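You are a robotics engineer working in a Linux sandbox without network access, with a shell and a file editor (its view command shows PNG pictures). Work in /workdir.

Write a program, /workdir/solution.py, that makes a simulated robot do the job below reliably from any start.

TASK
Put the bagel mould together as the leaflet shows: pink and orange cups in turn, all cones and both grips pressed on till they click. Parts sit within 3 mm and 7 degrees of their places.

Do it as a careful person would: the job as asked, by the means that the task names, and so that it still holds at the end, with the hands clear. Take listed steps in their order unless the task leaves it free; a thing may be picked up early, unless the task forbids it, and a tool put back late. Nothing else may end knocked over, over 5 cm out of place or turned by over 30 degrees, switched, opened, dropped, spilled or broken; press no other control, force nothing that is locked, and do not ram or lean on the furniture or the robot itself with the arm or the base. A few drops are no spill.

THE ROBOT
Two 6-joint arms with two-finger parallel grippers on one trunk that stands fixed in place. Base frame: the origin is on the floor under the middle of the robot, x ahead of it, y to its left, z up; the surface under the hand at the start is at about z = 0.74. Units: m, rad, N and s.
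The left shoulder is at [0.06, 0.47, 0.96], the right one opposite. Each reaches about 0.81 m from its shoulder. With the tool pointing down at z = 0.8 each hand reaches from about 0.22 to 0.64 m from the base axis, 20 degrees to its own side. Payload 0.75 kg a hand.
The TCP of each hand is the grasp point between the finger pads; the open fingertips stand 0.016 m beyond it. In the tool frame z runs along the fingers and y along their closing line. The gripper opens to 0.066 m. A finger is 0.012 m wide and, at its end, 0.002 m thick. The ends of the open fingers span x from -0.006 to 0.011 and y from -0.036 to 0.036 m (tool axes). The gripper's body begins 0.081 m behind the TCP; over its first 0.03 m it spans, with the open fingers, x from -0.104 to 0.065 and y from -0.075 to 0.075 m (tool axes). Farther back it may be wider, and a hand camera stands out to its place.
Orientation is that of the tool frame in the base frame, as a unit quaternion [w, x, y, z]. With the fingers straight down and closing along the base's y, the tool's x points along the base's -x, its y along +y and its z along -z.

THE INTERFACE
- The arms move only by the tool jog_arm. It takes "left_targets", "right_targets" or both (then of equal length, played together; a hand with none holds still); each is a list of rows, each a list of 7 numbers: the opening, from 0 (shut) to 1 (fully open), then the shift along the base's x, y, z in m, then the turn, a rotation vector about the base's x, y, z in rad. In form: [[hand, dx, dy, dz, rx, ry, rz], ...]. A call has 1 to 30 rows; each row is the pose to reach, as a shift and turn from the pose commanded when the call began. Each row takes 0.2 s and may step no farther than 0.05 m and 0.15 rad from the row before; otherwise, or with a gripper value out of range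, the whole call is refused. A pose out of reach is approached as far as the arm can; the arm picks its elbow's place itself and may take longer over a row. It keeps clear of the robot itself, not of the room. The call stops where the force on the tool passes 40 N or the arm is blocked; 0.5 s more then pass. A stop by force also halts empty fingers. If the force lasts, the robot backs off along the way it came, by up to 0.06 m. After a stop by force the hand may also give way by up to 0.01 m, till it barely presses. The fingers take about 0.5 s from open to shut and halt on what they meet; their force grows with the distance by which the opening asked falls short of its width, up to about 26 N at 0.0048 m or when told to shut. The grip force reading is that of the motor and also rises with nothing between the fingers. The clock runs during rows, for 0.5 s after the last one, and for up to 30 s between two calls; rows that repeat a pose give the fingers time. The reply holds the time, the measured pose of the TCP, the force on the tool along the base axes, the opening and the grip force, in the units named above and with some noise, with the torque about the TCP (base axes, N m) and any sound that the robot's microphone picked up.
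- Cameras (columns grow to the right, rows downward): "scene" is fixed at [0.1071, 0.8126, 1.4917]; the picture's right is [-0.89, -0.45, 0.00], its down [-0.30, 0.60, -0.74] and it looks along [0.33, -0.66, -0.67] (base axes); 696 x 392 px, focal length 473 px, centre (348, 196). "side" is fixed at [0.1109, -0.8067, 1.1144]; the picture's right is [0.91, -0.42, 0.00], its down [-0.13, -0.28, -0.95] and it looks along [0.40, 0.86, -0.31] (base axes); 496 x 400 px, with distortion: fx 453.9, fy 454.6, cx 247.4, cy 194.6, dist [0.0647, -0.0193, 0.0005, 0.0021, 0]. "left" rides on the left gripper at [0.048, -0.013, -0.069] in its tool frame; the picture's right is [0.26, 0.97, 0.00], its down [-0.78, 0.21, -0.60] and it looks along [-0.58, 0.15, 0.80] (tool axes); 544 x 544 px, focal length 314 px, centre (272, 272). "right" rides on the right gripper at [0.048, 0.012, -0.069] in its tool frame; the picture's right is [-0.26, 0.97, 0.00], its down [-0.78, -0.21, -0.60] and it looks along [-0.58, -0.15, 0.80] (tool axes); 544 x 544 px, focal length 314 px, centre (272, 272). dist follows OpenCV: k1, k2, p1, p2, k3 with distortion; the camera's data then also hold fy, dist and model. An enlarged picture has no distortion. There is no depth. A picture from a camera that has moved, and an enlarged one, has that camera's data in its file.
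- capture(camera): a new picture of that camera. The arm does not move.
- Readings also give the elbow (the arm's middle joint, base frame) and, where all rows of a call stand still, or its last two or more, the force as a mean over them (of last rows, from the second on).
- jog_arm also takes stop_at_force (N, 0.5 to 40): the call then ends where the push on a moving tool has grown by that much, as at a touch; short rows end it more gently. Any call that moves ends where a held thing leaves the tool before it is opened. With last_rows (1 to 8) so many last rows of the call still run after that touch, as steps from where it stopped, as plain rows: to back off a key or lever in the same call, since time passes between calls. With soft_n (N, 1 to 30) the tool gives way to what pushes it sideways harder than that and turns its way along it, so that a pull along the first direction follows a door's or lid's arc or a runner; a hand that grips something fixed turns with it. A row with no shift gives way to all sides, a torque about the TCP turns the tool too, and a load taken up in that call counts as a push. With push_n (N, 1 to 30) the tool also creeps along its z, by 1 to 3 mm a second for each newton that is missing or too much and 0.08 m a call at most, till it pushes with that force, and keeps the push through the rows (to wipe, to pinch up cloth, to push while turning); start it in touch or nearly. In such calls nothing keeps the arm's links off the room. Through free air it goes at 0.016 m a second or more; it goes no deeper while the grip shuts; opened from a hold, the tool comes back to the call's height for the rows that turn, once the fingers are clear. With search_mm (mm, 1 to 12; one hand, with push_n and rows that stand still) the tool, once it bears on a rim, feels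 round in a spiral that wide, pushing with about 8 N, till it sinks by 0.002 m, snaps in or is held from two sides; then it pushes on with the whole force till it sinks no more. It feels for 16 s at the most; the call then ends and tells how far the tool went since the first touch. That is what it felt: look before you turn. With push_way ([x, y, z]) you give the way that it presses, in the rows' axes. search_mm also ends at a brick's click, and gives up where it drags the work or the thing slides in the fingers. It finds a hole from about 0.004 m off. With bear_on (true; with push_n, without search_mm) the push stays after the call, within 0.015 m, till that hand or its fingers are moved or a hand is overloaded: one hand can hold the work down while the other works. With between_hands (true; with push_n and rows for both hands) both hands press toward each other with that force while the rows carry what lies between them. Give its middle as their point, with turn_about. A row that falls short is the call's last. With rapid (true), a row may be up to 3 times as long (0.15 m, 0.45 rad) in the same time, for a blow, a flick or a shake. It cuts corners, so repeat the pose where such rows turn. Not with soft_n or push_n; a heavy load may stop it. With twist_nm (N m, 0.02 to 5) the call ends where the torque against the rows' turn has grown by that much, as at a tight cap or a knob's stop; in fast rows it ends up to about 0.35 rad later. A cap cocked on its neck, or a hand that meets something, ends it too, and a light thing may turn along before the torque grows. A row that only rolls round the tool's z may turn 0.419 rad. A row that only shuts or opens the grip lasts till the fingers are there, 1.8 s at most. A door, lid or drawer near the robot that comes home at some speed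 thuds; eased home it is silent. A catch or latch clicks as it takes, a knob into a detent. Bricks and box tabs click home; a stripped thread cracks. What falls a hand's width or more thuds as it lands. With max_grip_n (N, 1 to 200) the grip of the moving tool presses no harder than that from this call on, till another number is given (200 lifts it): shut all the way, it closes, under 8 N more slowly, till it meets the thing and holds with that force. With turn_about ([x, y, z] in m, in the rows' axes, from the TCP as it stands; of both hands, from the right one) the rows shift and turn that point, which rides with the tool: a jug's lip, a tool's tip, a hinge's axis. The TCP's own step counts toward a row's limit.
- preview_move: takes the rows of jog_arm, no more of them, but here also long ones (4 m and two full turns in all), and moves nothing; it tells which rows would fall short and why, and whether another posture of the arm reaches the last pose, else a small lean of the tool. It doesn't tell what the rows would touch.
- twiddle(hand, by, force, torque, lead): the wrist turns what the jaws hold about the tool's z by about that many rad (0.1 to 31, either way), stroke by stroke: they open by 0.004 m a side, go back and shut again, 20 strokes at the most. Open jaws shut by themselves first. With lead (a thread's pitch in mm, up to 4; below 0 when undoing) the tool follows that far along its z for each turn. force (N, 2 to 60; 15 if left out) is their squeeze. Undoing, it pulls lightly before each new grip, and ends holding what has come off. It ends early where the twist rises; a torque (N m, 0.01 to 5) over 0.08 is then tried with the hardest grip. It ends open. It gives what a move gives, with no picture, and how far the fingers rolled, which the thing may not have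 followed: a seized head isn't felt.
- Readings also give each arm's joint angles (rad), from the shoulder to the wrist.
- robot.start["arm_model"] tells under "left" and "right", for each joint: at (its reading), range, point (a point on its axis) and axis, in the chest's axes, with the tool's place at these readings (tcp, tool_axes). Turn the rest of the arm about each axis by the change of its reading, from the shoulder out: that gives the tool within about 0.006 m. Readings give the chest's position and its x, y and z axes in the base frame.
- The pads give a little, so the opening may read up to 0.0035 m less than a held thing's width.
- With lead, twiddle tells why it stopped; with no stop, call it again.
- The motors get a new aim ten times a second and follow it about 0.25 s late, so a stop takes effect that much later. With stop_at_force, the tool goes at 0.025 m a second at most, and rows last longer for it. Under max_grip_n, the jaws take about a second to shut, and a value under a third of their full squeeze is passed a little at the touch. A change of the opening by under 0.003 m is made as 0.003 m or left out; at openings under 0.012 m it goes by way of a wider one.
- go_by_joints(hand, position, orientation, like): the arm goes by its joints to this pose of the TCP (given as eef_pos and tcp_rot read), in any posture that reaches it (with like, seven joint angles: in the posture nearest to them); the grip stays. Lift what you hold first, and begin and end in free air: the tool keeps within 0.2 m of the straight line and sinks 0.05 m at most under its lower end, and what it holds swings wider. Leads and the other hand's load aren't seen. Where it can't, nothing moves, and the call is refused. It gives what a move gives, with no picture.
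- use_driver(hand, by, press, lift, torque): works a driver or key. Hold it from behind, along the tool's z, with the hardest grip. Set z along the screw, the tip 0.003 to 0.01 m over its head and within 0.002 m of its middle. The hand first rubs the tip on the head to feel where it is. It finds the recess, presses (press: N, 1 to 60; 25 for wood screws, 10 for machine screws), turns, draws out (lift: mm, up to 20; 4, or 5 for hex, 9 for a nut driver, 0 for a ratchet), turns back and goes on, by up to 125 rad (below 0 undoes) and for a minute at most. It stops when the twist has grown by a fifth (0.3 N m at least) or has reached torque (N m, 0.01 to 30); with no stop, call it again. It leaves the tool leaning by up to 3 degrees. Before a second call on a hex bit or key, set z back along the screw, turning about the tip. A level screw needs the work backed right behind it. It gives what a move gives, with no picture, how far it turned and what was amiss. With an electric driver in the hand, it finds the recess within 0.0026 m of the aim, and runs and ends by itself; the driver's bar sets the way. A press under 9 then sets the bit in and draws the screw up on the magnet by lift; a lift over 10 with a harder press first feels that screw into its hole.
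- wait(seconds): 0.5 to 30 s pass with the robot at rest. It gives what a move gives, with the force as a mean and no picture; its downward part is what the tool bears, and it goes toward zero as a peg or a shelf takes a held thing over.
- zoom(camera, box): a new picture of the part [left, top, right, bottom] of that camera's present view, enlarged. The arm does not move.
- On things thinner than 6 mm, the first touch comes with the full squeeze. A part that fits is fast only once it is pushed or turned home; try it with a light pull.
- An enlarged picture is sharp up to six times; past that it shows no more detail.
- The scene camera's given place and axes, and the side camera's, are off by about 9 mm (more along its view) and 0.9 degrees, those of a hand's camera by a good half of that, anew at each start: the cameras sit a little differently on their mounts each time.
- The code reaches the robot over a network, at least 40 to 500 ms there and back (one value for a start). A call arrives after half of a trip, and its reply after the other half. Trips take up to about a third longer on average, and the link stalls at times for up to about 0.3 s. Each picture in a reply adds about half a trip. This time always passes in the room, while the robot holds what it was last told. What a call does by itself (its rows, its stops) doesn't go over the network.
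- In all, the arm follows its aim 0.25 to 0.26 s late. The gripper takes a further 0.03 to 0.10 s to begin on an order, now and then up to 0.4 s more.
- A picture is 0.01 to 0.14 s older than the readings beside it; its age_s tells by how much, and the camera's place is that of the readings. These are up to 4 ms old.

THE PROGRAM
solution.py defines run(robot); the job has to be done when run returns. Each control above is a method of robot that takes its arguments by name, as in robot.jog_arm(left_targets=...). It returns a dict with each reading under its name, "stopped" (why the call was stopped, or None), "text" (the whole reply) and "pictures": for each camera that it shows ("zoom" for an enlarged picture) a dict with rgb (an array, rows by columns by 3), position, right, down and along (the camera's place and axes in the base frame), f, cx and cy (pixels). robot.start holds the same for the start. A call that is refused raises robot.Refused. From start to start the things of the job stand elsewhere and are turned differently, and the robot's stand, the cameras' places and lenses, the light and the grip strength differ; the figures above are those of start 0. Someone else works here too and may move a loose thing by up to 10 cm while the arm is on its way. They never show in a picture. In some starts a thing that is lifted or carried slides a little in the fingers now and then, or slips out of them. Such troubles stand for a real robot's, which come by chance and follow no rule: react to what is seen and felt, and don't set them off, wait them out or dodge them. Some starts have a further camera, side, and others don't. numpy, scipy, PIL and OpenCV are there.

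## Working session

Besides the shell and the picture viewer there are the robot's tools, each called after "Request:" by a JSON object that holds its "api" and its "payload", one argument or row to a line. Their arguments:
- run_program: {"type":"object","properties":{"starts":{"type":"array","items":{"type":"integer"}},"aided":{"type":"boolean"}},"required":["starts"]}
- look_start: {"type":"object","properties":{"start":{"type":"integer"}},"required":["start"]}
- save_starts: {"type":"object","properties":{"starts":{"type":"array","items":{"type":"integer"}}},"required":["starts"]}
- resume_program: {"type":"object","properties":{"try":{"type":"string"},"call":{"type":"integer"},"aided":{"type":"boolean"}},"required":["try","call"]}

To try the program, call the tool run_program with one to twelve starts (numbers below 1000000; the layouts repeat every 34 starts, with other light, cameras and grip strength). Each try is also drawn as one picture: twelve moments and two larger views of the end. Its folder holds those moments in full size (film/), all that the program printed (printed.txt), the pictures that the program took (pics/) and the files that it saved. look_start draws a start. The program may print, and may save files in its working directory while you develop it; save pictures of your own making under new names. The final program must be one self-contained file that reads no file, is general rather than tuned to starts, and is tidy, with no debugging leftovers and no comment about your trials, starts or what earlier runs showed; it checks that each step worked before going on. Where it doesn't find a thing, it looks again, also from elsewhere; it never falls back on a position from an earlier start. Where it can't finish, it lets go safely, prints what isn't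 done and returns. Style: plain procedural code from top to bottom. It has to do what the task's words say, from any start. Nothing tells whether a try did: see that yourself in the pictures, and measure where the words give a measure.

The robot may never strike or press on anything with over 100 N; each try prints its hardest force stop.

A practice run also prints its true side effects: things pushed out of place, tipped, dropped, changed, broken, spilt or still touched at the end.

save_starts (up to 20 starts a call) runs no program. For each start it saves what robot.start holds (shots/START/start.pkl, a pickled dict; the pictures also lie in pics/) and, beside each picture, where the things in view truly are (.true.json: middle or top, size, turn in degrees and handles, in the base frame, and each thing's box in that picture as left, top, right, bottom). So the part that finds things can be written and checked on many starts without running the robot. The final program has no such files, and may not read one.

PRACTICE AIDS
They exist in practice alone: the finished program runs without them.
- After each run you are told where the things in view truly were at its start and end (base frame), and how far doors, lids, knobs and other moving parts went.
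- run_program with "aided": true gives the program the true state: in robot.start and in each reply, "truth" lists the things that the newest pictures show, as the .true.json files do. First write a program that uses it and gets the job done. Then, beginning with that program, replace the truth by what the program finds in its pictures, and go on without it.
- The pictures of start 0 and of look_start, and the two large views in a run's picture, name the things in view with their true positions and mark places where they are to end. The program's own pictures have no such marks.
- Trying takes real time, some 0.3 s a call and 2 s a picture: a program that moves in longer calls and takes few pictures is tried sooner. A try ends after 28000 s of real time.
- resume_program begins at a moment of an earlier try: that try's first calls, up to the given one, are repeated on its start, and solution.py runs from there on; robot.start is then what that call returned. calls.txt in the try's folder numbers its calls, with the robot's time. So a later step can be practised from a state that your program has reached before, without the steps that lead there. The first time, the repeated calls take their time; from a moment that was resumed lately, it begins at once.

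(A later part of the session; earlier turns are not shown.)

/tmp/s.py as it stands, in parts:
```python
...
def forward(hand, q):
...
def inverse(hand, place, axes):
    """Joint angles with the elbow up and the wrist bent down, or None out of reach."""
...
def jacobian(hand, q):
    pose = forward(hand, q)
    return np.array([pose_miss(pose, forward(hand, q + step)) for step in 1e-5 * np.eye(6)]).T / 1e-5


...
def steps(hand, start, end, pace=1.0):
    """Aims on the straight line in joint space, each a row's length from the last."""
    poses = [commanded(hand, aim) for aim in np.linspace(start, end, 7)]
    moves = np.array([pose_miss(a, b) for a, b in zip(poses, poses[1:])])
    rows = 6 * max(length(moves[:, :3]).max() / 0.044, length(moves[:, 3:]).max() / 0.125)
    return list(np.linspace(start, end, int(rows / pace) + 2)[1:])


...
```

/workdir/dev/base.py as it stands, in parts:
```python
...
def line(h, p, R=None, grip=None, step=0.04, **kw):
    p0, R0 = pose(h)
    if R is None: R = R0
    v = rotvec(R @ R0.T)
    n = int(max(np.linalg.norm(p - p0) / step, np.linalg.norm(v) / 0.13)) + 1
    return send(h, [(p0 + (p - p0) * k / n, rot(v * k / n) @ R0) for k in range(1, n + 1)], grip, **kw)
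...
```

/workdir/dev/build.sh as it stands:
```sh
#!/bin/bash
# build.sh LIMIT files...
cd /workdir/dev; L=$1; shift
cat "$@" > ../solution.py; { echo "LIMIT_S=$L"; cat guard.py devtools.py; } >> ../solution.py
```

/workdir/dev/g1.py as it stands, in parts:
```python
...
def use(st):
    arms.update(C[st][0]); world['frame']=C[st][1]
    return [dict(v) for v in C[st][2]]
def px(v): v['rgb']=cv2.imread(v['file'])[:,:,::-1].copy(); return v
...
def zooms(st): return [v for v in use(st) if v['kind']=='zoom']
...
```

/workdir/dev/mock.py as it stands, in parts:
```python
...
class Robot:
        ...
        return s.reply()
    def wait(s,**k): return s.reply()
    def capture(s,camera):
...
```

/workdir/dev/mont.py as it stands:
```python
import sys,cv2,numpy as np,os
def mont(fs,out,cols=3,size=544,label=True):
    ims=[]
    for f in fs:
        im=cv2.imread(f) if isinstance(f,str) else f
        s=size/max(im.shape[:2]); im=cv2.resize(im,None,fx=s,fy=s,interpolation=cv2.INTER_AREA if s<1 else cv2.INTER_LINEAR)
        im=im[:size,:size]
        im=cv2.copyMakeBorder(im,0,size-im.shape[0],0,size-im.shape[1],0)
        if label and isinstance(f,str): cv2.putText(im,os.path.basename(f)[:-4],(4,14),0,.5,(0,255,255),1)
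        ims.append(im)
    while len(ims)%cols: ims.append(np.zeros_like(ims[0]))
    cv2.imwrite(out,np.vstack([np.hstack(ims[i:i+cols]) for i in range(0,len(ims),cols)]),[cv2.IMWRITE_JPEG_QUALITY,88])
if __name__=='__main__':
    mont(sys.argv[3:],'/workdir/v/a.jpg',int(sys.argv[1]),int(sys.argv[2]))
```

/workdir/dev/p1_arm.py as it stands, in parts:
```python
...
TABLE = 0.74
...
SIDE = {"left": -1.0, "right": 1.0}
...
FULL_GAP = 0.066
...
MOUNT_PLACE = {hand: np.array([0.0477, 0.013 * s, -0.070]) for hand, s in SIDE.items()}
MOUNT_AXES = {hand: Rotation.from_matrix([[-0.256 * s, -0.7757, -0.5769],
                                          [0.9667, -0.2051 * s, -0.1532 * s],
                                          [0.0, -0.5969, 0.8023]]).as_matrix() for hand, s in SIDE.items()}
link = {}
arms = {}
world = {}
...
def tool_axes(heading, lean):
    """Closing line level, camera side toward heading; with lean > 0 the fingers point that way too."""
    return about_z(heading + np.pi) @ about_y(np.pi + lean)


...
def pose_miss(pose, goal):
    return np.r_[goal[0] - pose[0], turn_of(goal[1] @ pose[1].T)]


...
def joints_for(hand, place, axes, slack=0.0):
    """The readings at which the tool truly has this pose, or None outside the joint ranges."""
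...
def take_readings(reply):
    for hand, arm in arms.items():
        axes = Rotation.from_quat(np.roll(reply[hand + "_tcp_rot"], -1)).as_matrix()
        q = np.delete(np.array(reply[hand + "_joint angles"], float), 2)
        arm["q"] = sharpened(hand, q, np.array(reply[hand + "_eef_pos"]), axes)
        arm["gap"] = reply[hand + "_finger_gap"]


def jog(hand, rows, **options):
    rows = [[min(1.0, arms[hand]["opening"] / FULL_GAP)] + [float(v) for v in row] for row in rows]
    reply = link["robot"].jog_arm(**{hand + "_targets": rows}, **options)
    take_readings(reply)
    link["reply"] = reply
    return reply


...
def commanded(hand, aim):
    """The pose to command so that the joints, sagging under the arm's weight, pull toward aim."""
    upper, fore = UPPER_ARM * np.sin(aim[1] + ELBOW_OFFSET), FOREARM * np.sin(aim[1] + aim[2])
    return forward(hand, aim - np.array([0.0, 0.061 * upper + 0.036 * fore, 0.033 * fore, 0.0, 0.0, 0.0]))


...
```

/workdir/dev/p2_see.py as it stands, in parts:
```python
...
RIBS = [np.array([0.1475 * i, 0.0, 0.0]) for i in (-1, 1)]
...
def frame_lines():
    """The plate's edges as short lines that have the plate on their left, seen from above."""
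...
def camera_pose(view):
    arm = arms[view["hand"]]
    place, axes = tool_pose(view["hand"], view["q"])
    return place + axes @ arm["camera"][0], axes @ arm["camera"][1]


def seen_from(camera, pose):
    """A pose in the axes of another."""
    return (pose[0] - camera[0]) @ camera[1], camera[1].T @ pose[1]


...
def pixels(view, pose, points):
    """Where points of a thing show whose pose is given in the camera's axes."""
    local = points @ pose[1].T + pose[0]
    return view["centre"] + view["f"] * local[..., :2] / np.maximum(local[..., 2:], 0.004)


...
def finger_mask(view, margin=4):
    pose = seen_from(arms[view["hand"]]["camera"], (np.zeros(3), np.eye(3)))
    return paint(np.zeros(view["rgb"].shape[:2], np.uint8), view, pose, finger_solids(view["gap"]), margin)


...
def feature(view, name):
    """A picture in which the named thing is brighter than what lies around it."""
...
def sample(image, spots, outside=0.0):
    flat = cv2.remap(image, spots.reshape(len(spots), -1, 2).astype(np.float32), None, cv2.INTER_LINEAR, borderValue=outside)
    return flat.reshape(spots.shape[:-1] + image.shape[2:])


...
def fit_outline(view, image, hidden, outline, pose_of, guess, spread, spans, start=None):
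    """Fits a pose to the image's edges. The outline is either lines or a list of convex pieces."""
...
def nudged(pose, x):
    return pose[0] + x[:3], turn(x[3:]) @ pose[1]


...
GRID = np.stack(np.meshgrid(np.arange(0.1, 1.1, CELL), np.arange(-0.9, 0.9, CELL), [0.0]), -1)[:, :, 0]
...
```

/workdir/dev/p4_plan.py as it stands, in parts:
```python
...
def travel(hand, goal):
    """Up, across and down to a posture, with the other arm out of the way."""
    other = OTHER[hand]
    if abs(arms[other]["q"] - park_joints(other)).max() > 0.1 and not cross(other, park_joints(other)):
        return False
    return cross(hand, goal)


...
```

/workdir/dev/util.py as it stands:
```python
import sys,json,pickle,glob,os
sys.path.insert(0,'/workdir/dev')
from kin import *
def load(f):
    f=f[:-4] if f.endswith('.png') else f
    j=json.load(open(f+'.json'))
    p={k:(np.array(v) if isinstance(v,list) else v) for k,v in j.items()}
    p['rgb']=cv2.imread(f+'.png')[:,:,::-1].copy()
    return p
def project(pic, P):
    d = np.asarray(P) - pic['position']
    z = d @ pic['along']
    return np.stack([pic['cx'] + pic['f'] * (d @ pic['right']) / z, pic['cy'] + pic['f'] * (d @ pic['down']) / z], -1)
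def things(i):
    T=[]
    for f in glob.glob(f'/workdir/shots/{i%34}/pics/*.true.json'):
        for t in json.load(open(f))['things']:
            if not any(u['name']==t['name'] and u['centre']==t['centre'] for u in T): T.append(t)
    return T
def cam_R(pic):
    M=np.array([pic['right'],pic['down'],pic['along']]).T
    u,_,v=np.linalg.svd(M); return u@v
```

View /workdir/v/a.jpg

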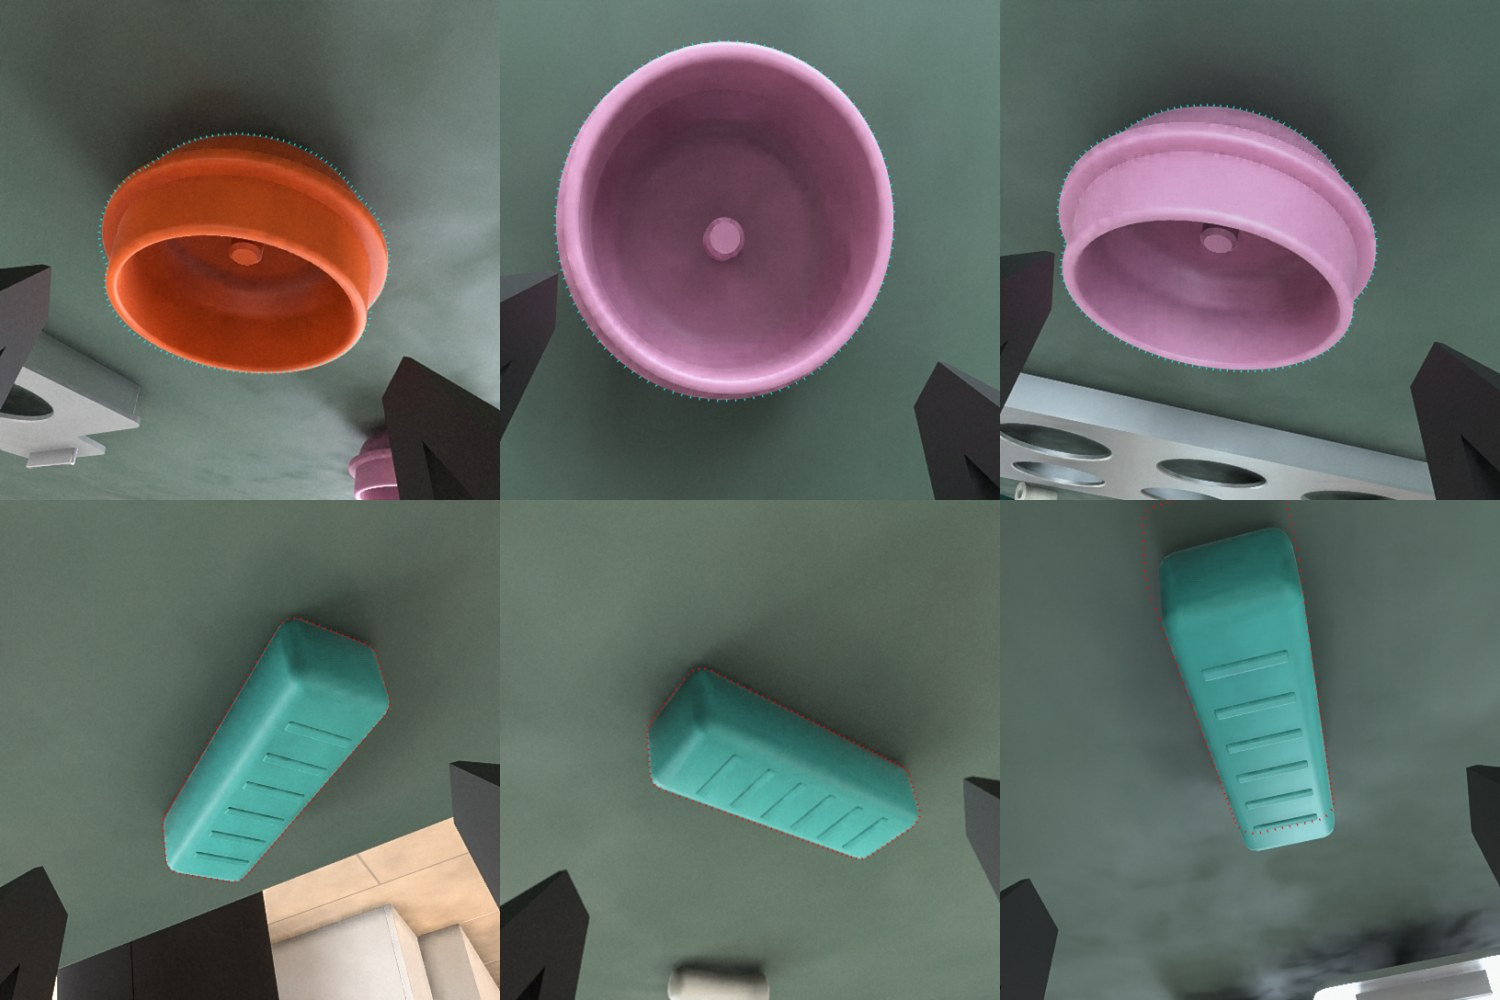

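```bash
cd /workdir/dev; timeout 100 python3 a3.py | cut -c1-170 | head -60; grep -n "" ../runs/007_start3/calls.txt | sed -n 44,50p | cut -c1-250; python3 - <<'E'
import pickle
L=pickle.load(open('/workdir/runs/007_start3/log.pkl','rb'))
print(L[50][0],L[50][1]); print(L[50][2]['text'])
E
```

```text
start 3
 48 n21 t 103.0 dc [-358.3 -240.5  239.9 -205.4 -148.7 2042.5]  dq [-362.7 -216.3  274.  -168.3 -186.  2010.5]  F [ 6.9  5.3 -2.3]
 49 n20 t 107.9 dc [-342.3  -14.6  283.2  -20.3 -241.4 1659. ]  dq [-336.5  -55.2  261.8  -78.3 -215.2 1715.4]  F [1.5 0.9 2.1]
 50 n 2 t 109.1 dc [ -0.3  40.9  19.9  36.3 -64.5 -43.9]  dq [ -0.6  41.3  17.1  28.6 -60.4 -34.3]  F [2.  0.3 2. ]
 51 n 1 t 110.1 dc [ 6.4  1.2 -0.   7.3 -4.  -8.7]  dq [ 3.3  3.9 -0.6  6.9  0.6 -8.8]  F [0.1 0.4 1.8]
 52 n 1 t 111.2 dc [-11.    0.1  -0.2  13.2  -4.2 -13. ]  dq [ -4.7   1.9   1.7  10.8  -7.2 -13.7]  F [0.  0.1 1.4]
 53 n 1 t 112.4 dc [ -2.8  -0.    0.   18.3   7.2 -15.8]  dq [ -5.2   1.4  -1.5  26.9   2.4 -24. ]  F [-0.3  0.1  1.5]
 54 n 3 t 113.8 dc [  9.6   0.7 -28.7 -41.4  19.1  39.5]  dq [  3.5  -0.6 -15.6 -31.2  15.3  28.8]  F [-6.3 -0.7  2.3]
 55 n 2 t 115.0 dc [ 0.   8.4 -0.2  5.6 -7.5 -6.6]  dq [ 1.   6.6 -1.6 -2.1  0.1  2. ]  F [-5.4 -1.3  1.7]
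 56 n 2 t 116.1 dc [ 0.   8.5 -0.3  5.5 -7.4 -6.5]  dq [-0.5  8.8 -3.6  7.6 -0.8 -7.1]  F [-4.9 -1.8  2.8]
 57 n 2 t 117.3 dc [ 0.   8.6 -0.4  5.6 -7.3 -6.6]  dq [-0.1  0.7 -1.6  3.4 -2.1 -4.9]  F [-9.1 -3.5  8.7]
 58 n 2 t 118.6 dc [  0.   12.9  -0.7   8.5 -10.9 -10. ]  dq [ -1.4   2.4  -0.8   9.7  -2.9 -12.4]  F [-15.2  -5.6  16.1]
start 10
 38 n18 t  82.7 dc [  80.1 -123.5  -24.7 -374.5  111.  2180.4]  dq [  72.2 -104.2   19.3 -352.5   59.1 2162.4]  F [ 4.4  1.5 -2.1]
 39 n18 t  87.0 dc [  61.2   78.4   46.6 -315.3  -21.  2130.8]  dq [  64.3   35.4   41.9 -326.3    6.2 2142.2]  F [ 1.6 -0.5  1.6]
 40 n 2 t  88.0 dc [ -6.   36.4  17.3   6.8 -60.3  -9. ]  dq [ -0.   42.7   5.7   1.7 -56.3  -2.6]  F [1.4 0.4 1.4]
 41 n 1 t  88.9 dc [-0.5 -0.1  0.  -6.6 13.6 -0.7]  dq [-1.2 -0.2  6.5 -0.2 -2.2 -1.2]  F [1.  0.2 0.2]
 42 n 2 t  90.0 dc [  6.7   0.8 -24.   -1.2   9.2   7.2]  dq [-0.2  0.5 -6.3 -0.5  9.8  0.3]  F [-5.7 -2.1 -0.3]
 43 n 1 t  90.8 dc [ 1.   0.  -1.2 -0.3  0.3  0.4]  dq [ 1.2  2.  -9.   2.2  5.   0.4]  F [-6. -3.  1.]
 44 n 2 t  91.9 dc [-0.3 -0.3 20.2 -2.4  0.2 -0.2]  dq [ 3.9  1.9  6.3 -7.5  3.3  9.2]  F [1.5 0.3 1.1]
 45 n 2 t  93.0 dc [ 0.   7.1  0.8  0.2 -7.9 -0.3]  dq [ 0.2  3.5  2.1  0.1 -5.7 -0. ]  F [0.5 0.3 0.9]
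 46 n 2 t  94.0 dc [ 0.   7.2  0.7  0.2 -7.9 -0.3]  dq [ -0.3   4.1   2.3   0.4 -10.2  -0.8]  F [-0.6  0.1  6.8]
 47 n 2 t  95.1 dc [ 0.   7.3  0.5  0.2 -7.8 -0.3]  dq [-0.1  0.3 -0.3  0.  -0.2 -0.1]  F [-3.6 -1.6 10.6]
start 12
 48 n20 t  98.0 dc [-129.6  -82.7 -116.7 -397.6  159.3 2312.7]  dq [-137.3  -69.8  -47.9 -367.4   85.8 2288.9]  F [-0.9 -0.5 -2.9]
 49 n19 t 102.5 dc [-126.5  100.     9.9 -318.7   -9.9 2039.9]  dq [-121.4   69.4  -27.  -331.7   36.7 2049.1]  F [ 2.  -0.4  1.4]
 50 n 2 t 103.6 dc [ -2.9  34.8  14.6  11.8 -45.4 -15.5]  dq [ -2.7  39.6  10.4   2.7 -45.9 -12.1]  F [2.2 1.1 0.7]
 51 n 1 t 104.4 dc [ 6.8  0.1 -0.1 -0.2 -0.2 10.7]  dq [ 1.2  3.4  3.2 -0.5 -2.4 12.5]  F [-1.6 -0.2  1. ]
 52 n 1 t 105.3 dc [  1.    0.    0.1 -10.4  -6.7  -9.9]  dq [  1.2   0.8  -0.1   0.1  -3.1 -13.9]  F [-2.9 -0.3  2.1]
 53 n 1 t 106.2 dc [ 0.3  0.   0.  -5.8 -4.1 17. ]  dq [ 3.   0.6 -0.9 -9.2  0.2 13.8]  F [-7.3 -1.8  3.4]
 54 n 1 t 107.0 dc [-8.2  0.1 -0.1  8.  -3.6 -7.1]  dq [-2.2 -0.6  1.   4.7 -2.1  0.1]  F [-7.  -0.7  2.7]
 55 n 2 t 108.1 dc [ 0.   7.2  0.5 -0.3 -7.7  0.6]  dq [-0.9  0.7 -1.1  0.1  0.3 -0.9]  F [-8.4 -1.5  7.6]
 56 n 2 t 109.2 dc [ 0.   7.2  0.5 -0.3 -7.7  0.6]  dq [-0.3  0.8 -0.8  0.1 -1.9 -0.3]  F [-15.9  -3.3  13.5]
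start 14
 39 n20 t  75.9 dc [-537.3  310.9 -687.8  673.1  359.6  801.3]  dq [-538.6  300.5 -663.5  684.3  337.8  779.4]  F [-2.7 -0.5  1.2]
 40 n 2 t  76.9 dc [ -4.2  29.9  18.9   7.2 -55.4 -15.4]  dq [ -1.9  29.8   6.9  -0.2 -55.3  -6.9]  F [2.  0.5 1.8]
 41 n 1 t  77.7 dc [-2.1  1.4  8.2  7.4  9.  -2.6]  dq [ -4.4   1.5  13.3  16.5  -2.  -13.1]  F [1.7 0.6 1.2]
 42 n 2 t  78.6 dc [  8.1   1.9 -23.2 -15.5   4.8  15.4]  dq [  5.6   1.4  -2.4 -16.1   4.7  16.3]  F [-3.3 -1.7  0.8]
 43 n 1 t  79.4 dc [ -9.3   0.1  -5.   12.6   0.8 -11.6]  dq [ -7.4  -0.1  -3.3  11.8  -0.5 -14.6]  F [-6.6 -2.1  0. ]
 44 n 1 t  80.2 dc [  9.9   0.1  -1.  -11.2   1.1  14.4]  dq [  4.9   0.8 -10.   -4.3   9.4  15.1]  F [-6.7 -2.5  0.5]
 45 n 2 t  81.1 dc [ 0.   6.8  1.  -0.3 -7.8  0.7]  dq [ 0.2  7.3 -1.8 -0.6  0.5  0.7]  F [-7.3 -2.3  1.5]
 46 n 2 t  82.1 dc [ 0.   6.9  0.8 -0.3 -7.7  0.7]  dq [  0.5   3.2  -1.1  -1.6 -12.1   1.8]  F [-1.5 -0.5  1.4]
 47 n 2 t  83.1 dc [ 0.   6.9  0.8 -0.3 -7.7  0.7]  dq [-0.1  5.   1.4 -0.3 -6.3  0.5]  F [-2.3 -0.9  2.2]
 48 n 2 t  84.0 dc [  0.   10.6   0.8  -0.5 -11.3   1.1]  dq [ 0.2  1.7  0.4 -2.1 -4.1  1.4]  F [-7.1 -2.5 10.2]
start 30
 53 n21 t 101.5 dc [-334.3 -129.8  -15.3 -381.4  140.4 2137.6]  dq [-348.7 -106.5   27.7 -346.1   96.9 2105.7]  F [ 5.8  4.7 -1.3]
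 54 n21 t 106.3 dc [-353.5   66.9   68.4 -327.9  -15.2 2088.8]  dq [-344.6   34.4   39.7 -348.8   24.1 2106.5]  F [1.6 0.  1.3]
 55 n 3 t 107.5 dc [ -4.2  43.  -16.2  14.1 -36.4 -17.2]  dq [ -4.5  50.2 -14.9   9.5 -25.8 -11.1]  F [-6.3 -1.3  1.8]
 56 n 1 t 108.4 dc [ 6.4 -0.  -0.  -7.6 12.4 -0.3]  dq [-0.  -0.1  0.1  0.8 -4.  -4.9]  F [-0.5  0.3  1. ]
 57 n 1 t 109.3 dc [ 0.5 -0.1  0.  -2.6  9.2 10.8]  dq [ 2.4  0.5  3.6 -6.9  7.1  8.4]  F [-1.2 -0.2  1.2]
 58 n 1 t 110.1 dc [-7.9  0.1 -3.9 10.1  1.9 -9.1]  dq [-0.5  0.8 -2.   1.   7.4 -3.6]  F [-4.2 -0.4  0.6]
 59 n 1 t 111.0 dc [ -1.4   0.1  -3.3   2.7 -10.9   6.7]  dq [-6.   1.  -1.4 13.  -5.9  1. ]  F [-5.3 -0.5  0.4]
 60 n 2 t 112.0 dc [ 0.   7.2  0.7 -0.  -7.9  0. ]  dq [ -0.6   0.5   1.7   2.  -11.9  -1.5]  F [-5.1 -1.2  1.4]
 61 n 2 t 113.0 dc [ 0.   7.2  0.6 -0.  -7.8  0. ]  dq [-0.5  5.5 -2.3 -0.  -3.3 -0.5]  F [-11.7  -2.2   7.1]
 62 n 2 t 114.0 dc [ 0.   7.3  0.5 -0.  -7.8  0. ]  dq [-0.1  1.1 -1.9 -0.   0.7  1.7]  F [-9.2 -1.8  9.8]
44:44 91.9 s capture
45:45 92.3 s zoom
46:46 97.2 s jog_arm
47:47 97.5 s capture
48:48 97.9 s zoom
49:49 103.0 s jog_arm
50:50 107.9 s jog_arm
jog_arm {'right_targets': [[0.0, -0.0010643100822568252, -0.0008502526924955012, -0.019052326294257793, -0.0003030471907019335, -0.006672178775044691, -0.002307673170874853], [0.0, -0.0014459890549427534, -0.001183577288217108, -0.023810258592074196, -0.000816342416147549, -0.008315186587477683, -0.0031232181709703872]]}
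time_s: 109.1
left_eef_pos: [0.361, 0.4712, 1.018]
left_tcp_rot: [0.02, -0.003, 1.0, -0.001]
left_force: [2.0, 0.0, -0.3]
left_wrist_torque: [0.01, 0.02, 0.0]
left_finger_gap: 0.066
left_grasp_force: 0.0
left_joint angles: [-0.005, -0.206, 0.0, 1.939, 0.002, 1.368, 0.0]
left_elbow: [0.057, 0.4699, 1.266]
right_eef_pos: [0.5782, -0.3116, 0.7614]
right_tcp_rot: [-0.076, 0.899, 0.389, 0.187]
right_force: [2.0, 0.3, 2.0]
right_wrist_torque: [-0.04, 0.12, 0.03]
right_finger_gap: 0.0
right_grasp_force: 17.8
right_joint angles: [0.216, 0.742, 0.0, 1.539, 0.424, 0.552, 2.213]
right_elbow: [0.301, -0.4168, 1.1409]
right joints allow a turn about the tool's z of: [0.873, -5.236]
chest position: [0.0001, 0.0001, 0.9602]
chest axes: [[1.0, 0.0, 0.0], [0.0, 1.0, 0.0], [0.0, 0.0, 1.0]]
```

```bash
cd /workdir/dev; cat > e5.py <<'E'

def run(robot):
    link['robot']=robot; world.update(parts=[],room=np.full(GRID.shape[:2],TABLE,np.float32),frame=dict(kind='frame',pose=(np.array([.5,0,.758]),np.eye(3))))
    for h in SIDE: arms[h]=dict(offsets=np.zeros(6),base=np.zeros(3),camera=(MOUNT_PLACE[h],MOUNT_AXES[h]),mount=(MOUNT_PLACE[h],MOUNT_AXES[h]),opening=FULL_GAP,held=None)
    take_readings(robot.start)
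    for a in arms.values(): a['aim']=a['q']
    rng=np.random.default_rng(int(robot.start['left_eef_pos'][0]*1e4)); h='right'; R=[]
    for place,hd,lean in (([.5,-.1,.86],1.3,.4),([.45,-.3,.86],3.3,-.3)):
        travel(h,joints_for(h,np.array(place),tool_axes(hd,lean),.1)); a0=arms[h]['aim']; aim=a0.copy(); cmd=commanded(h,aim)
        for k in range(30):
            step=rng.choice([0,0,3,6,12],6)*rng.choice([-1,1],6)*1e-3*np.array([1,2,1.5,1,1,1]); step=np.where(abs(aim+step-a0)>.04,-step,step)
            if k>=22: step=np.array([0,.006,0,0,-.006,0])
            aim=aim+step; new=commanded(h,aim); jog(h,[pose_miss(cmd,new)]); cmd=new; Q=[arms[h]['q']]
            for s in (.5,1.): r=robot.wait(seconds=s); take_readings(r); Q.append(arms[h]['q'])
            R.append((aim,Q,r[h+'_mean force']))
        arms[h]['aim']=aim
    _pk.dump(R,open('steps.pkl','wb'))
E
./build.sh 600 p1_arm.py p2_see.py p4_plan.py e5.py; cd ..; sed -i 's/def wait(s,\*\*k): return s.reply()/def wait(s,**k): return dict(s.reply(),**{h+"_mean force":[0,0,0] for h in kin.SIDE})/' dev/mock.py; timeout 100 python3 dev/mock.py 6
```

```text
real 1 in calls 0 calls 183 cpu 1
mock calls 183
```

Request:
{"api": "run_program", "payload": {
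  "starts": [3,12]
}}

```text
start 3: the program ran to its end; ended at 258 s after 183 calls; force stops 0; side effects: none; picture: runs/008_start3/film.png
truly, at the start (base frame, m): mould frame middle [0.481, 0.082, 0.753], turned 178.0 degrees; pink ring cup middle [0.33, 0.279, 0.754], turned 141.0 degrees; orange ring cup middle [0.617, 0.429, 0.754], turned 101.0 degrees; pink ring cup middle [0.448, 0.318, 0.754], turned -118.0 degrees; orange ring cup middle [0.459, 0.524, 0.754], turned 72.0 degrees; pink ring cup middle [0.614, 0.561, 0.754], turned 59.0 degrees; orange ring cup middle [0.36, 0.507, 0.754], turned 161.0 degrees; centre cone middle [0.362, -0.123, 0.748], turned -32.0 degrees; centre cone middle [0.549, -0.089, 0.748], turned 71.0 degrees; centre cone middle [0.31, -0.061, 0.748], turned -161.0 degrees; centre cone middle [0.282, 0.003, 0.748], turned 7.0 degrees; centre cone middle [0.427, -0.142, 0.748], turned -157.0 degrees; centre cone middle [0.497, -0.167, 0.748], turned 72.0 degrees; end grip middle [0.489, -0.084, 0.748], turned -13.0 degrees; end grip middle [0.303, -0.225, 0.748], turned -146.0 degrees; leaflet middle [0.776, 0.061, 0.873], turned -88.0 degrees
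truly, at the end (base frame, m): mould frame middle [0.481, 0.082, 0.753], turned 178.0 degrees; pink ring cup middle [0.33, 0.279, 0.754], turned 141.0 degrees; orange ring cup middle [0.617, 0.429, 0.754], turned 101.0 degrees; pink ring cup middle [0.448, 0.318, 0.754], turned -118.0 degrees; orange ring cup middle [0.459, 0.524, 0.754], turned 72.0 degrees; pink ring cup middle [0.614, 0.561, 0.754], turned 59.0 degrees; orange ring cup middle [0.36, 0.507, 0.754], turned 161.0 degrees; centre cone middle [0.362, -0.123, 0.748], turned -32.0 degrees; centre cone middle [0.549, -0.089, 0.748], turned 71.0 degrees; centre cone middle [0.31, -0.061, 0.748], turned -161.0 degrees; centre cone middle [0.282, 0.003, 0.748], turned 7.0 degrees; centre cone middle [0.427, -0.142, 0.748], turned -157.0 degrees; centre cone middle [0.497, -0.167, 0.748], turned 72.0 degrees; end grip middle [0.489, -0.084, 0.748], turned -13.0 degrees; end grip middle [0.303, -0.225, 0.748], turned -146.0 degrees
real 224 in calls 223 calls 183 cpu 1

start 12: the program ran to its end; ended at 232 s after 183 calls; force stops 0; side effects: none; picture: runs/008_start12/film.png
truly, at the start (base frame, m): mould frame middle [0.476, 0.068, 0.753], turned 93.0 degrees; pink ring cup middle [0.375, 0.291, 0.754], turned -27.0 degrees; orange ring cup middle [0.609, 0.305, 0.754], turned 12.0 degrees; pink ring cup middle [0.416, 0.433, 0.754], turned -143.0 degrees; orange ring cup middle [0.483, 0.294, 0.754], turned 175.0 degrees; pink ring cup middle [0.715, 0.456, 0.754], turned -161.0 degrees; orange ring cup middle [0.617, 0.405, 0.754], turned 115.0 degrees; centre cone middle [0.306, -0.29, 0.748], turned 39.0 degrees; centre cone middle [0.451, -0.138, 0.748], turned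 -165.0 degrees; centre cone middle [0.458, -0.256, 0.748], turned 29.0 degrees; centre cone middle [0.474, -0.385, 0.748], turned 116.0 degrees; centre cone middle [0.392, -0.268, 0.748], turned -48.0 degrees; centre cone middle [0.543, -0.238, 0.748], turned -120.0 degrees; end grip middle [0.323, 0.046, 0.748], turned -117.0 degrees; end grip middle [0.336, -0.354, 0.748], turned -115.0 degrees
truly, at the end (base frame, m): mould frame middle [0.476, 0.068, 0.753], turned 93.0 degrees; pink ring cup middle [0.375, 0.291, 0.754], turned -27.0 degrees; orange ring cup middle [0.609, 0.305, 0.754], turned 12.0 degrees; pink ring cup middle [0.416, 0.433, 0.754], turned -143.0 degrees; orange ring cup middle [0.483, 0.294, 0.754], turned 175.0 degrees; pink ring cup middle [0.715, 0.456, 0.754], turned -161.0 degrees; orange ring cup middle [0.617, 0.405, 0.754], turned 115.0 degrees; centre cone middle [0.306, -0.29, 0.748], turned 39.0 degrees; centre cone middle [0.451, -0.138, 0.748], turned -165.0 degrees; centre cone middle [0.458, -0.256, 0.748], turned 29.0 degrees; centre cone middle [0.474, -0.385, 0.748], turned 116.0 degrees; centre cone middle [0.392, -0.268, 0.748], turned -48.0 degrees; centre cone middle [0.543, -0.238, 0.748], turned -120.0 degrees; end grip middle [0.323, 0.046, 0.748], turned -117.0 degrees; end grip middle [0.336, -0.354, 0.748], turned -115.0 degrees; leaflet middle [0.79, -0.025, 0.873], turned -101.0 degrees
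real 203 in calls 203 calls 183 cpu 1
```

```bash
cd /workdir/dev; cat > a4.py <<'E'
import pickle,numpy as np,cv2
try:
    import matplotlib; matplotlib.use('Agg'); import matplotlib.pyplot as plt
except Exception as e: plt=None; print(e)
im=np.full((6*200,1600,3),255,np.uint8)
for c,st in enumerate((3,12)):
    R=pickle.load(open(f'/workdir/runs/008_start{st}/steps.pkl','rb'))[:30]
    A=np.array([r[0] for r in R]); Q=np.array([r[1] for r in R])
    for j in range(6):
        m=A[:,j].mean(); X=lambda k:int(c*800+10+k*8.6); Y=lambda v:int(j*200+100-(v-m)*1000*(2.5 if j in(1,2) else 3.5))
        for g in range(-20,21,10): cv2.line(im,(c*800,Y(m+g/1000)),(c*800+790,Y(m+g/1000)),(225,225,225))
        a=np.repeat(A[:,j],3); q=Q[:,:,j].ravel()
        for k in range(len(a)-1):
            cv2.line(im,(X(k),Y(a[k])),(X(k+1),Y(a[k+1])),(0,0,255)); cv2.line(im,(X(k),Y(q[k])),(X(k+1),Y(q[k+1])),(200,0,0)); cv2.circle(im,(X(k),Y(q[k])),2 if k%3==0 else 1,(0,0,0),-1)
    R=pickle.load(open(f'/workdir/runs/008_start{st}/steps.pkl','rb')); Q=np.array([r[1] for r in R])
    print('creep after .5',(np.std(Q[:,1]-Q[:,0],0)*1000).round(2),'then',(np.std(Q[:,2]-Q[:,1],0)*1000).round(2))
cv2.imwrite('/workdir/v/a.png',im)
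E
python3 a4.py
```

```text
No module named 'matplotlib'
creep after .5 [0.48 0.6  1.29 1.5  1.65 1.62] then [0.43 0.71 1.29 1.28 1.37 1.53]
creep after .5 [0.56 0.78 1.63 1.76 1.84 2.  ] then [0.46 0.71 1.57 1.3  1.73 1.54]
```

View /workdir/v/a.png

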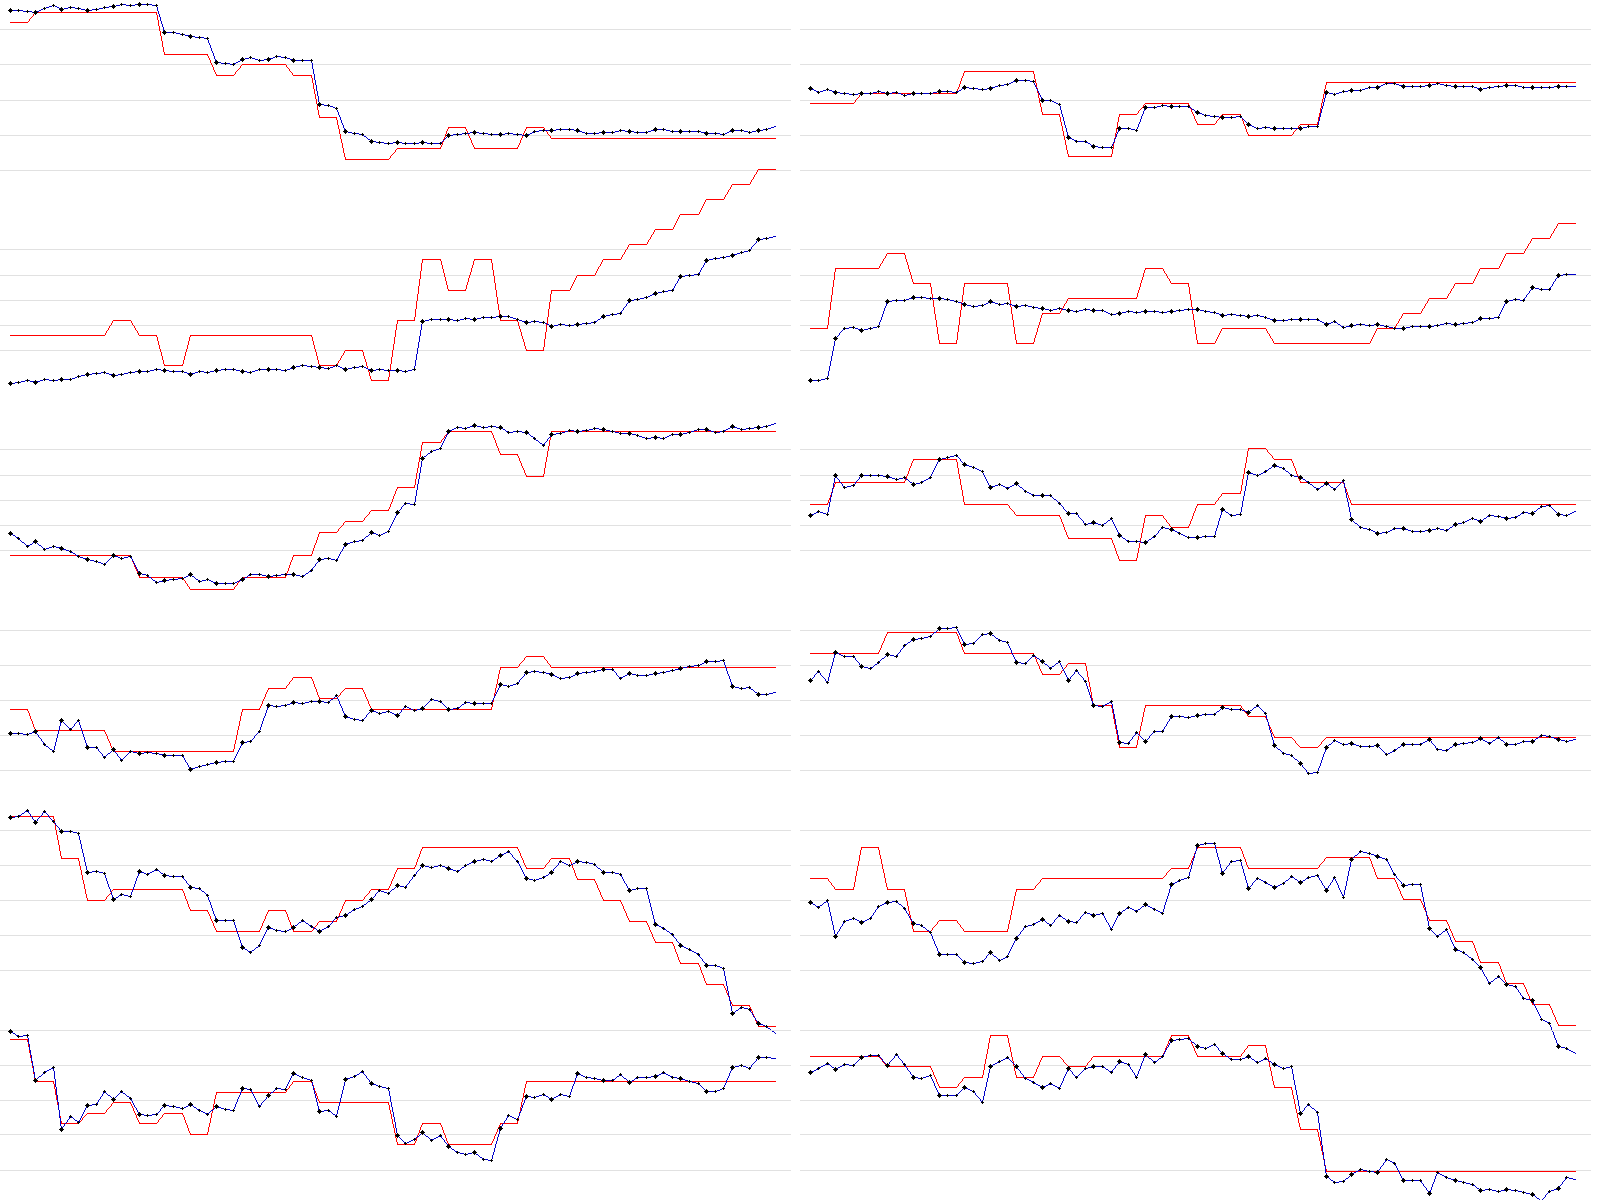

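```bash
cd /workdir/dev; cat > a5.py <<'E'
from lab import *
im=np.full((6*200,1600,3),255,np.uint8)
for c,st in enumerate((3,12)):
    L=pickle.load(open(f'/workdir/runs/008_start{st}/log.pkl','rb'))
    w=[i for i in range(len(L)-2) if L[i][0]=='jog_arm' and L[i+1][0]=='wait']
    P=np.array([[L[i+k][2]['right_eef_pos'] for k in range(3)] for i in w]); J=np.array([[np.delete(L[i+k][2]['right_joint angles'],2) for k in range(3)] for i in w])
    Rr=[[Rotation.from_quat(np.roll(L[i+k][2]['right_tcp_rot'],-1)) for k in range(3)] for i in w]
    print('tcp',(np.std(P[:,1]-P[:,0],0)*1e3).round(2),(np.std(P[:,2]-P[:,1],0)*1e3).round(2),'rot',(np.std([(r[2]*r[1].inv()).as_rotvec() for r in Rr],0)*1e3).round(2),'joints',(np.std(J[:,2]-J[:,1],0)*1e3).round(2))
    Pl=np.array([e[2]['left_eef_pos'] for e in L[5:]]); Jl=np.array([np.delete(e[2]['left_joint angles'],2) for e in L[5:]]); print('idle left',(Pl.std(0)*1e3).round(2),(np.diff(Pl,axis=0).std(0)*1e3).round(2),(Jl.std(0)*1e3).round(2))
    print('fk vs tcp',(np.std([forward('right',J[i,2])[0]-P[i,2] for i in range(30)],0)*1e3).round(2))
    R=pickle.load(open(f'/workdir/runs/008_start{st}/steps.pkl','rb'))[:30]
    A=np.array([r[0] for r in R]); Q=J[:30]
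    for j in range(6):
        m=A[:,j].mean(); X=lambda k:int(c*800+10+k*8.6); Y=lambda v:int(j*200+100-(v-m)*1000*(2.5 if j in(1,2) else 3.5))
        for g in range(-20,21,10): cv2.line(im,(c*800,Y(m+g/1000)),(c*800+790,Y(m+g/1000)),(225,225,225))
        a=np.repeat(A[:,j],3); q=Q[:,:,j].ravel()
        for k in range(len(a)-1):
            cv2.line(im,(X(k),Y(a[k])),(X(k+1),Y(a[k+1])),(0,0,255)); cv2.line(im,(X(k),Y(q[k])),(X(k+1),Y(q[k+1])),(200,0,0))
cv2.imwrite('/workdir/v/a.png',im)
E
python3 a5.py
```

```text
tcp [0.31 0.27 0.41] [0.3  0.2  0.43] rot [0.89 1.24 0.77] joints [0.39 1.06 1.17 0.26 0.66 0.  ]
idle left [0.22 0.13 1.09] [0.03 0.03 0.05] [0.26 3.92 0.36 0.56 0.25 0.69]
fk vs tcp [0.31 0.27 0.38]
tcp [0.37 0.22 0.4 ] [0.31 0.24 0.38] rot [1.21 1.36 1.04] joints [0.71 0.91 1.09 0.74 0.84 0.13]
idle left [0.2  0.17 1.09] [0.04 0.04 0.05] [0.27 3.89 0.3  0.   0.61 1.23]
fk vs tcp [0.3  0.29 0.33]
```

View /workdir/v/a.png

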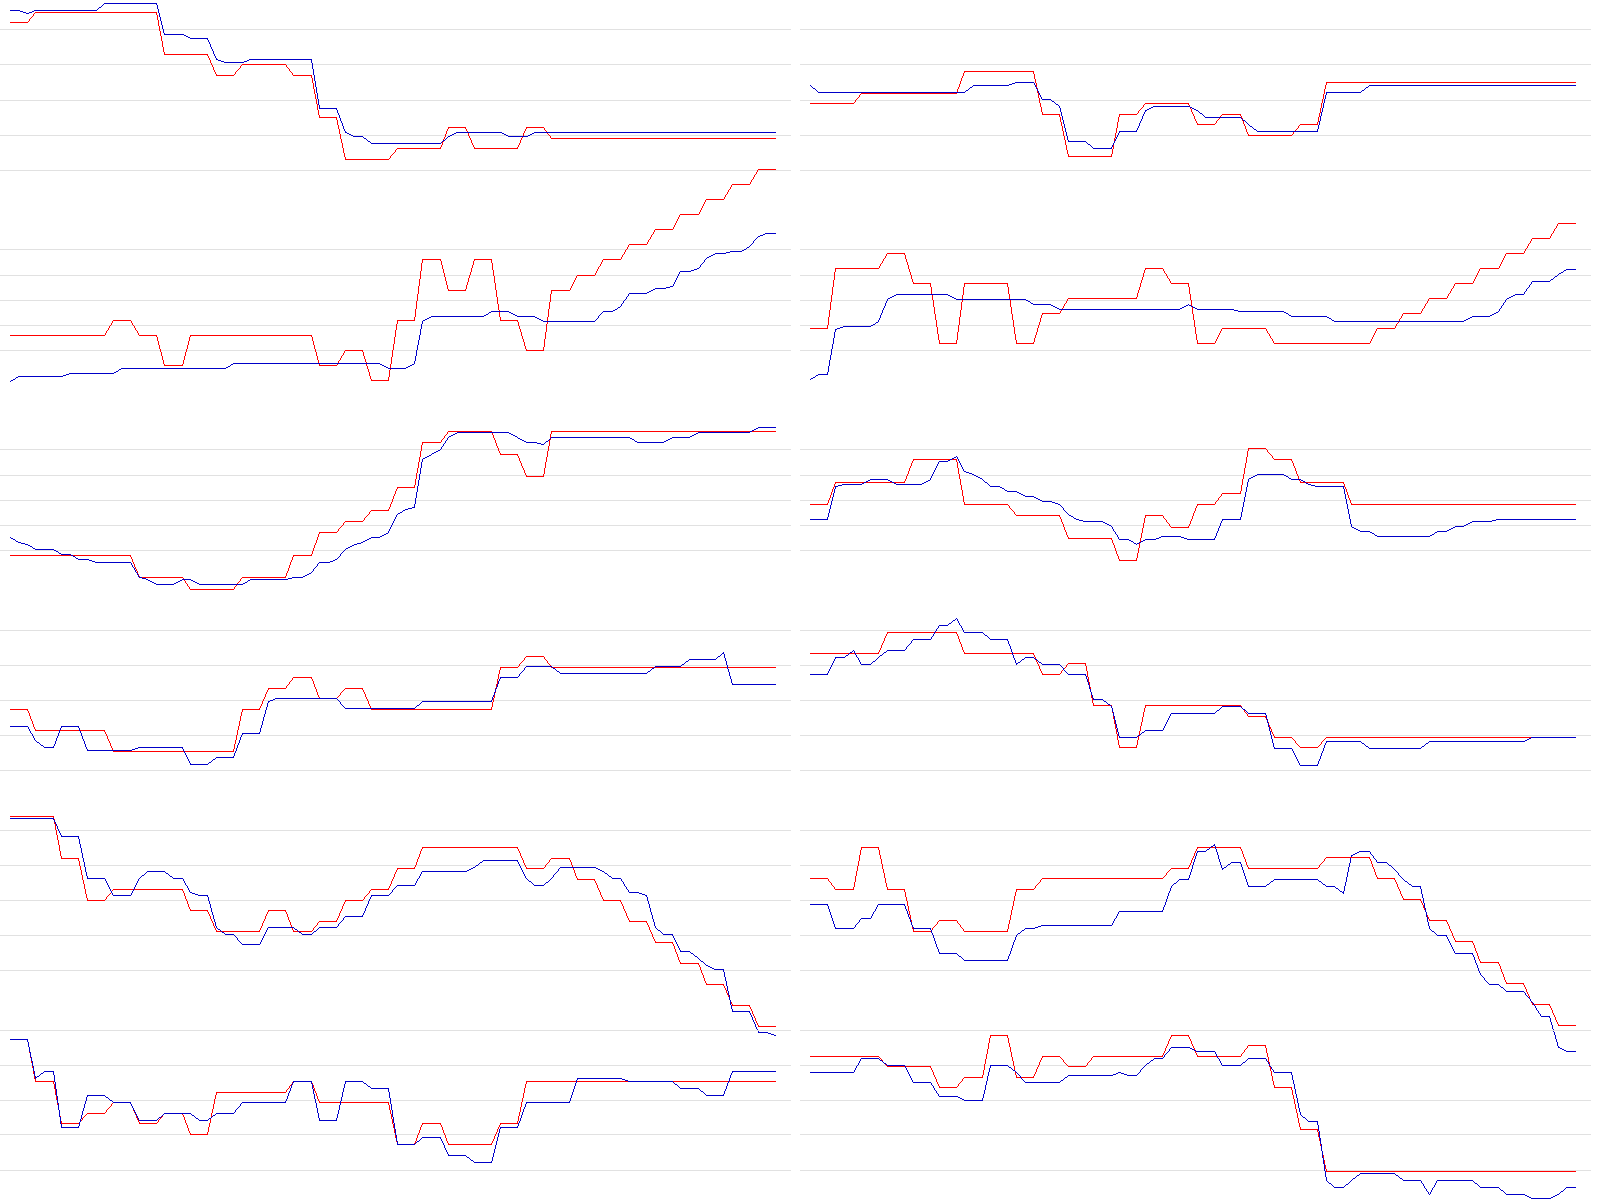

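```bash
cd /workdir/dev; cat > a6.py <<'E'
from lab import *
X=[];Y=[]
for st in (0,3,6,10,12,14,18,25,27,30):
    L=pickle.load(open(f'/workdir/runs/007_start{st}/log.pkl','rb')); h='right'; prev=None; x=[];y=[]; P=None
    for name,kw,r in L:
        if name!='jog_arm': continue
        q=np.delete(r[h+'_joint angles'],2); rows=kw.get('right_targets')
        if rows and len(rows)==2 and rows[0]==rows[1] and rows[0][1]==0 and not r['stopped']:
            if P is None: P=commanded(h,prev[0]); c0=inverse(h,*P); q0=prev[0]; t0=prev[1]
            P=(P[0]+rows[0][1:4],P[1]); e=inverse(h,*P)-c0-(q-q0); t=jacobian(h,q).T@np.r_[r[h+'_force'],r[h+'_wrist_torque']]
            x.append(e); y.append(t-t0)
        prev=(q,jacobian(h,q).T@np.r_[r[h+'_force'],r[h+'_wrist_torque']])
    x=np.array(x);y=np.array(y); X.append(x);Y.append(y)
    print(st,(-(x*y).sum(0)/(x*x).sum(0)).round(1),'last e',(x[-1]*1e3).round(),'tau',y[-1].round(2))
X=np.vstack(X);Y=np.vstack(Y); k=-(X*Y).sum(0)/(X*X).sum(0); print(k.round(1),(Y+X*k).std(0).round(2))
E
python3 a6.py
```

```text
0 [   nan  385.5 -341.3 -111.   160.7    3.8] last e [  0.  24.  -2.  -1. -20.   1.] tau [-0.9  -8.61 -0.44 -0.25  3.15  0.03]
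3 [578.1 259.8  15.6  17.4  51.    3.9] last e [  2.  35.   5.   6. -33.  -7.] tau [-1.26 -9.26  0.07 -0.13  2.3   0.02]
6 [   nan  302.  -231.2   20.3  141.7   -5.9] last e [  0.  37.  -2.   2. -30.  -0.] tau [ -0.14 -10.16   0.08  -0.07   4.14   0.02]
10 [   nan  294.  -267.3  -68.   115.9   13.8] last e [  0.  39.  -4.   1. -31.   2.] tau [ -0.5  -10.78  -0.95  -0.01   3.55  -0.03]
12 [383.4 306.3  89.1 -48.2 106.1  20.3] last e [  1.  29.   6.  -3. -30.   3.] tau [-0.6  -8.47 -0.49 -0.25  3.17 -0.08]
14 [  nan 308.  261.   98.3  62.5  -0.1] last e [  0.  27.   7.   1. -28.  -0.] tau [-0.25 -7.88 -1.29 -0.24  2.44 -0.03]
18 [-105.7  299.3 -254.7 -278.2  125.5   -6.8] last e [  2.  39.  -2.   0. -32.  -1.] tau [  0.4  -10.31  -0.44   0.17   4.12   0.02]
25 [105.8 239.3 767.2  12.2  86.6   0.3] last e [  4.  30.  -3.  13. -30. -13.] tau [-0.5  -7.19  1.87 -0.21  2.83  0.01]
27 [ 54.9 312.1 180.5 -33.2 154.1  19. ] last e [  4.  22.  -6.   1. -17.  -7.] tau [-0.25 -6.88  1.89 -0.04  2.7   0.13]
30 [277.7 246.7  68.6 -61.1 121.8   4.2] last e [  2.  40.   4.  -2. -33.  -2.] tau [-0.94 -9.52  0.39 -0.28  4.22  0.02]
[142.2 287.5  95.1   6.  102.1   3.6] [0.43 1.07 0.85 0.12 0.68 0.03]/workdir/dev/a6.py:14: RuntimeWarning: invalid value encountered in divide
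  print(st,(-(x*y).sum(0)/(x*x).sum(0)).round(1),'last e',(x[-1]*1e3).round(),'tau',y[-1].round(2))
```

```bash
cd /workdir/dev; cat > g5.py <<'E'
from g1 import *
acc=[]
for st in C:
    for v in zooms(st)[3:4]:
        if v['hand']!='right': continue
        V=use(st); full=px([u for u in V if u['call']==v['call']-1][0]); px(v)
        rough=seen_from(camera_pose(full),world['frame']['pose'])
        f=fit_outline(full,feature(full,'frame'),finger_mask(full,8),frame_lines(),lambda x:nudged(rough,x),np.zeros(6),[.004]*3+[.01]*3,(9,6,4,3,2))
        pose=nudged(rough,f['x']); s=1 if abs(pixels(v,pose,RIBS[1])-272).max()<abs(pixels(v,pose,RIBS[0])-272).max() else -1
        if f['share']<.6: continue
        G=np.stack(np.meshgrid(np.arange(-.055,.055,.0001),np.arange(.095,.17,.0001)),-1)[...,::-1]
        out=[]
        for z in (0,.0098):
            P=np.concatenate([G*s,np.full(G.shape[:2]+(1,),z)],-1)
            out.append(sample(v['rgb'][:,:,::-1].astype(np.float32),pixels(v,pose,P),(np.nan,)*3))
        acc.append(out); print(st,round(f['share'],2),seen_from(pose,(np.zeros(3),np.eye(3)))[0].round(3))
ims=[]
for k in (0,1):
    im=np.nan_to_num(np.nanmean([a[k] for a in acc],0)).astype(np.uint8)
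    if k: im=np.clip((im.astype(float)-120)*2,0,255).astype(np.uint8)
    for y in range(-50,51,5): cv2.line(im,((y+55)*10,0),((y+55)*10,750),(0,0,255) if y%10==0 else (0,200,255),1)
    for x in range(100,170,5): cv2.line(im,(0,(x-95)*10),(1100,(x-95)*10),(0,0,255) if x%10==0 else (0,200,255),1); cv2.putText(im,str(x),(0,(x-95)*10),0,.5,(255,0,0))
    ims.append(im[200:] if k else im)
cv2.imwrite('/workdir/v/a.jpg',np.vstack(ims))
E
python3 g5.py 2>/dev/null
```

```text
3 0.77 [-0.139 -0.01   0.129]
6 0.8 [-0.159 -0.004  0.133]
10 0.78 [-0.161 -0.003  0.123]
12 0.75 [-0.154 -0.     0.122]
18 0.79 [-0.162  0.005  0.121]
25 0.77 [-0.158 -0.008  0.131]
27 0.83 [-0.157 -0.     0.124]
30 0.8 [0.132 0.003 0.133]
```

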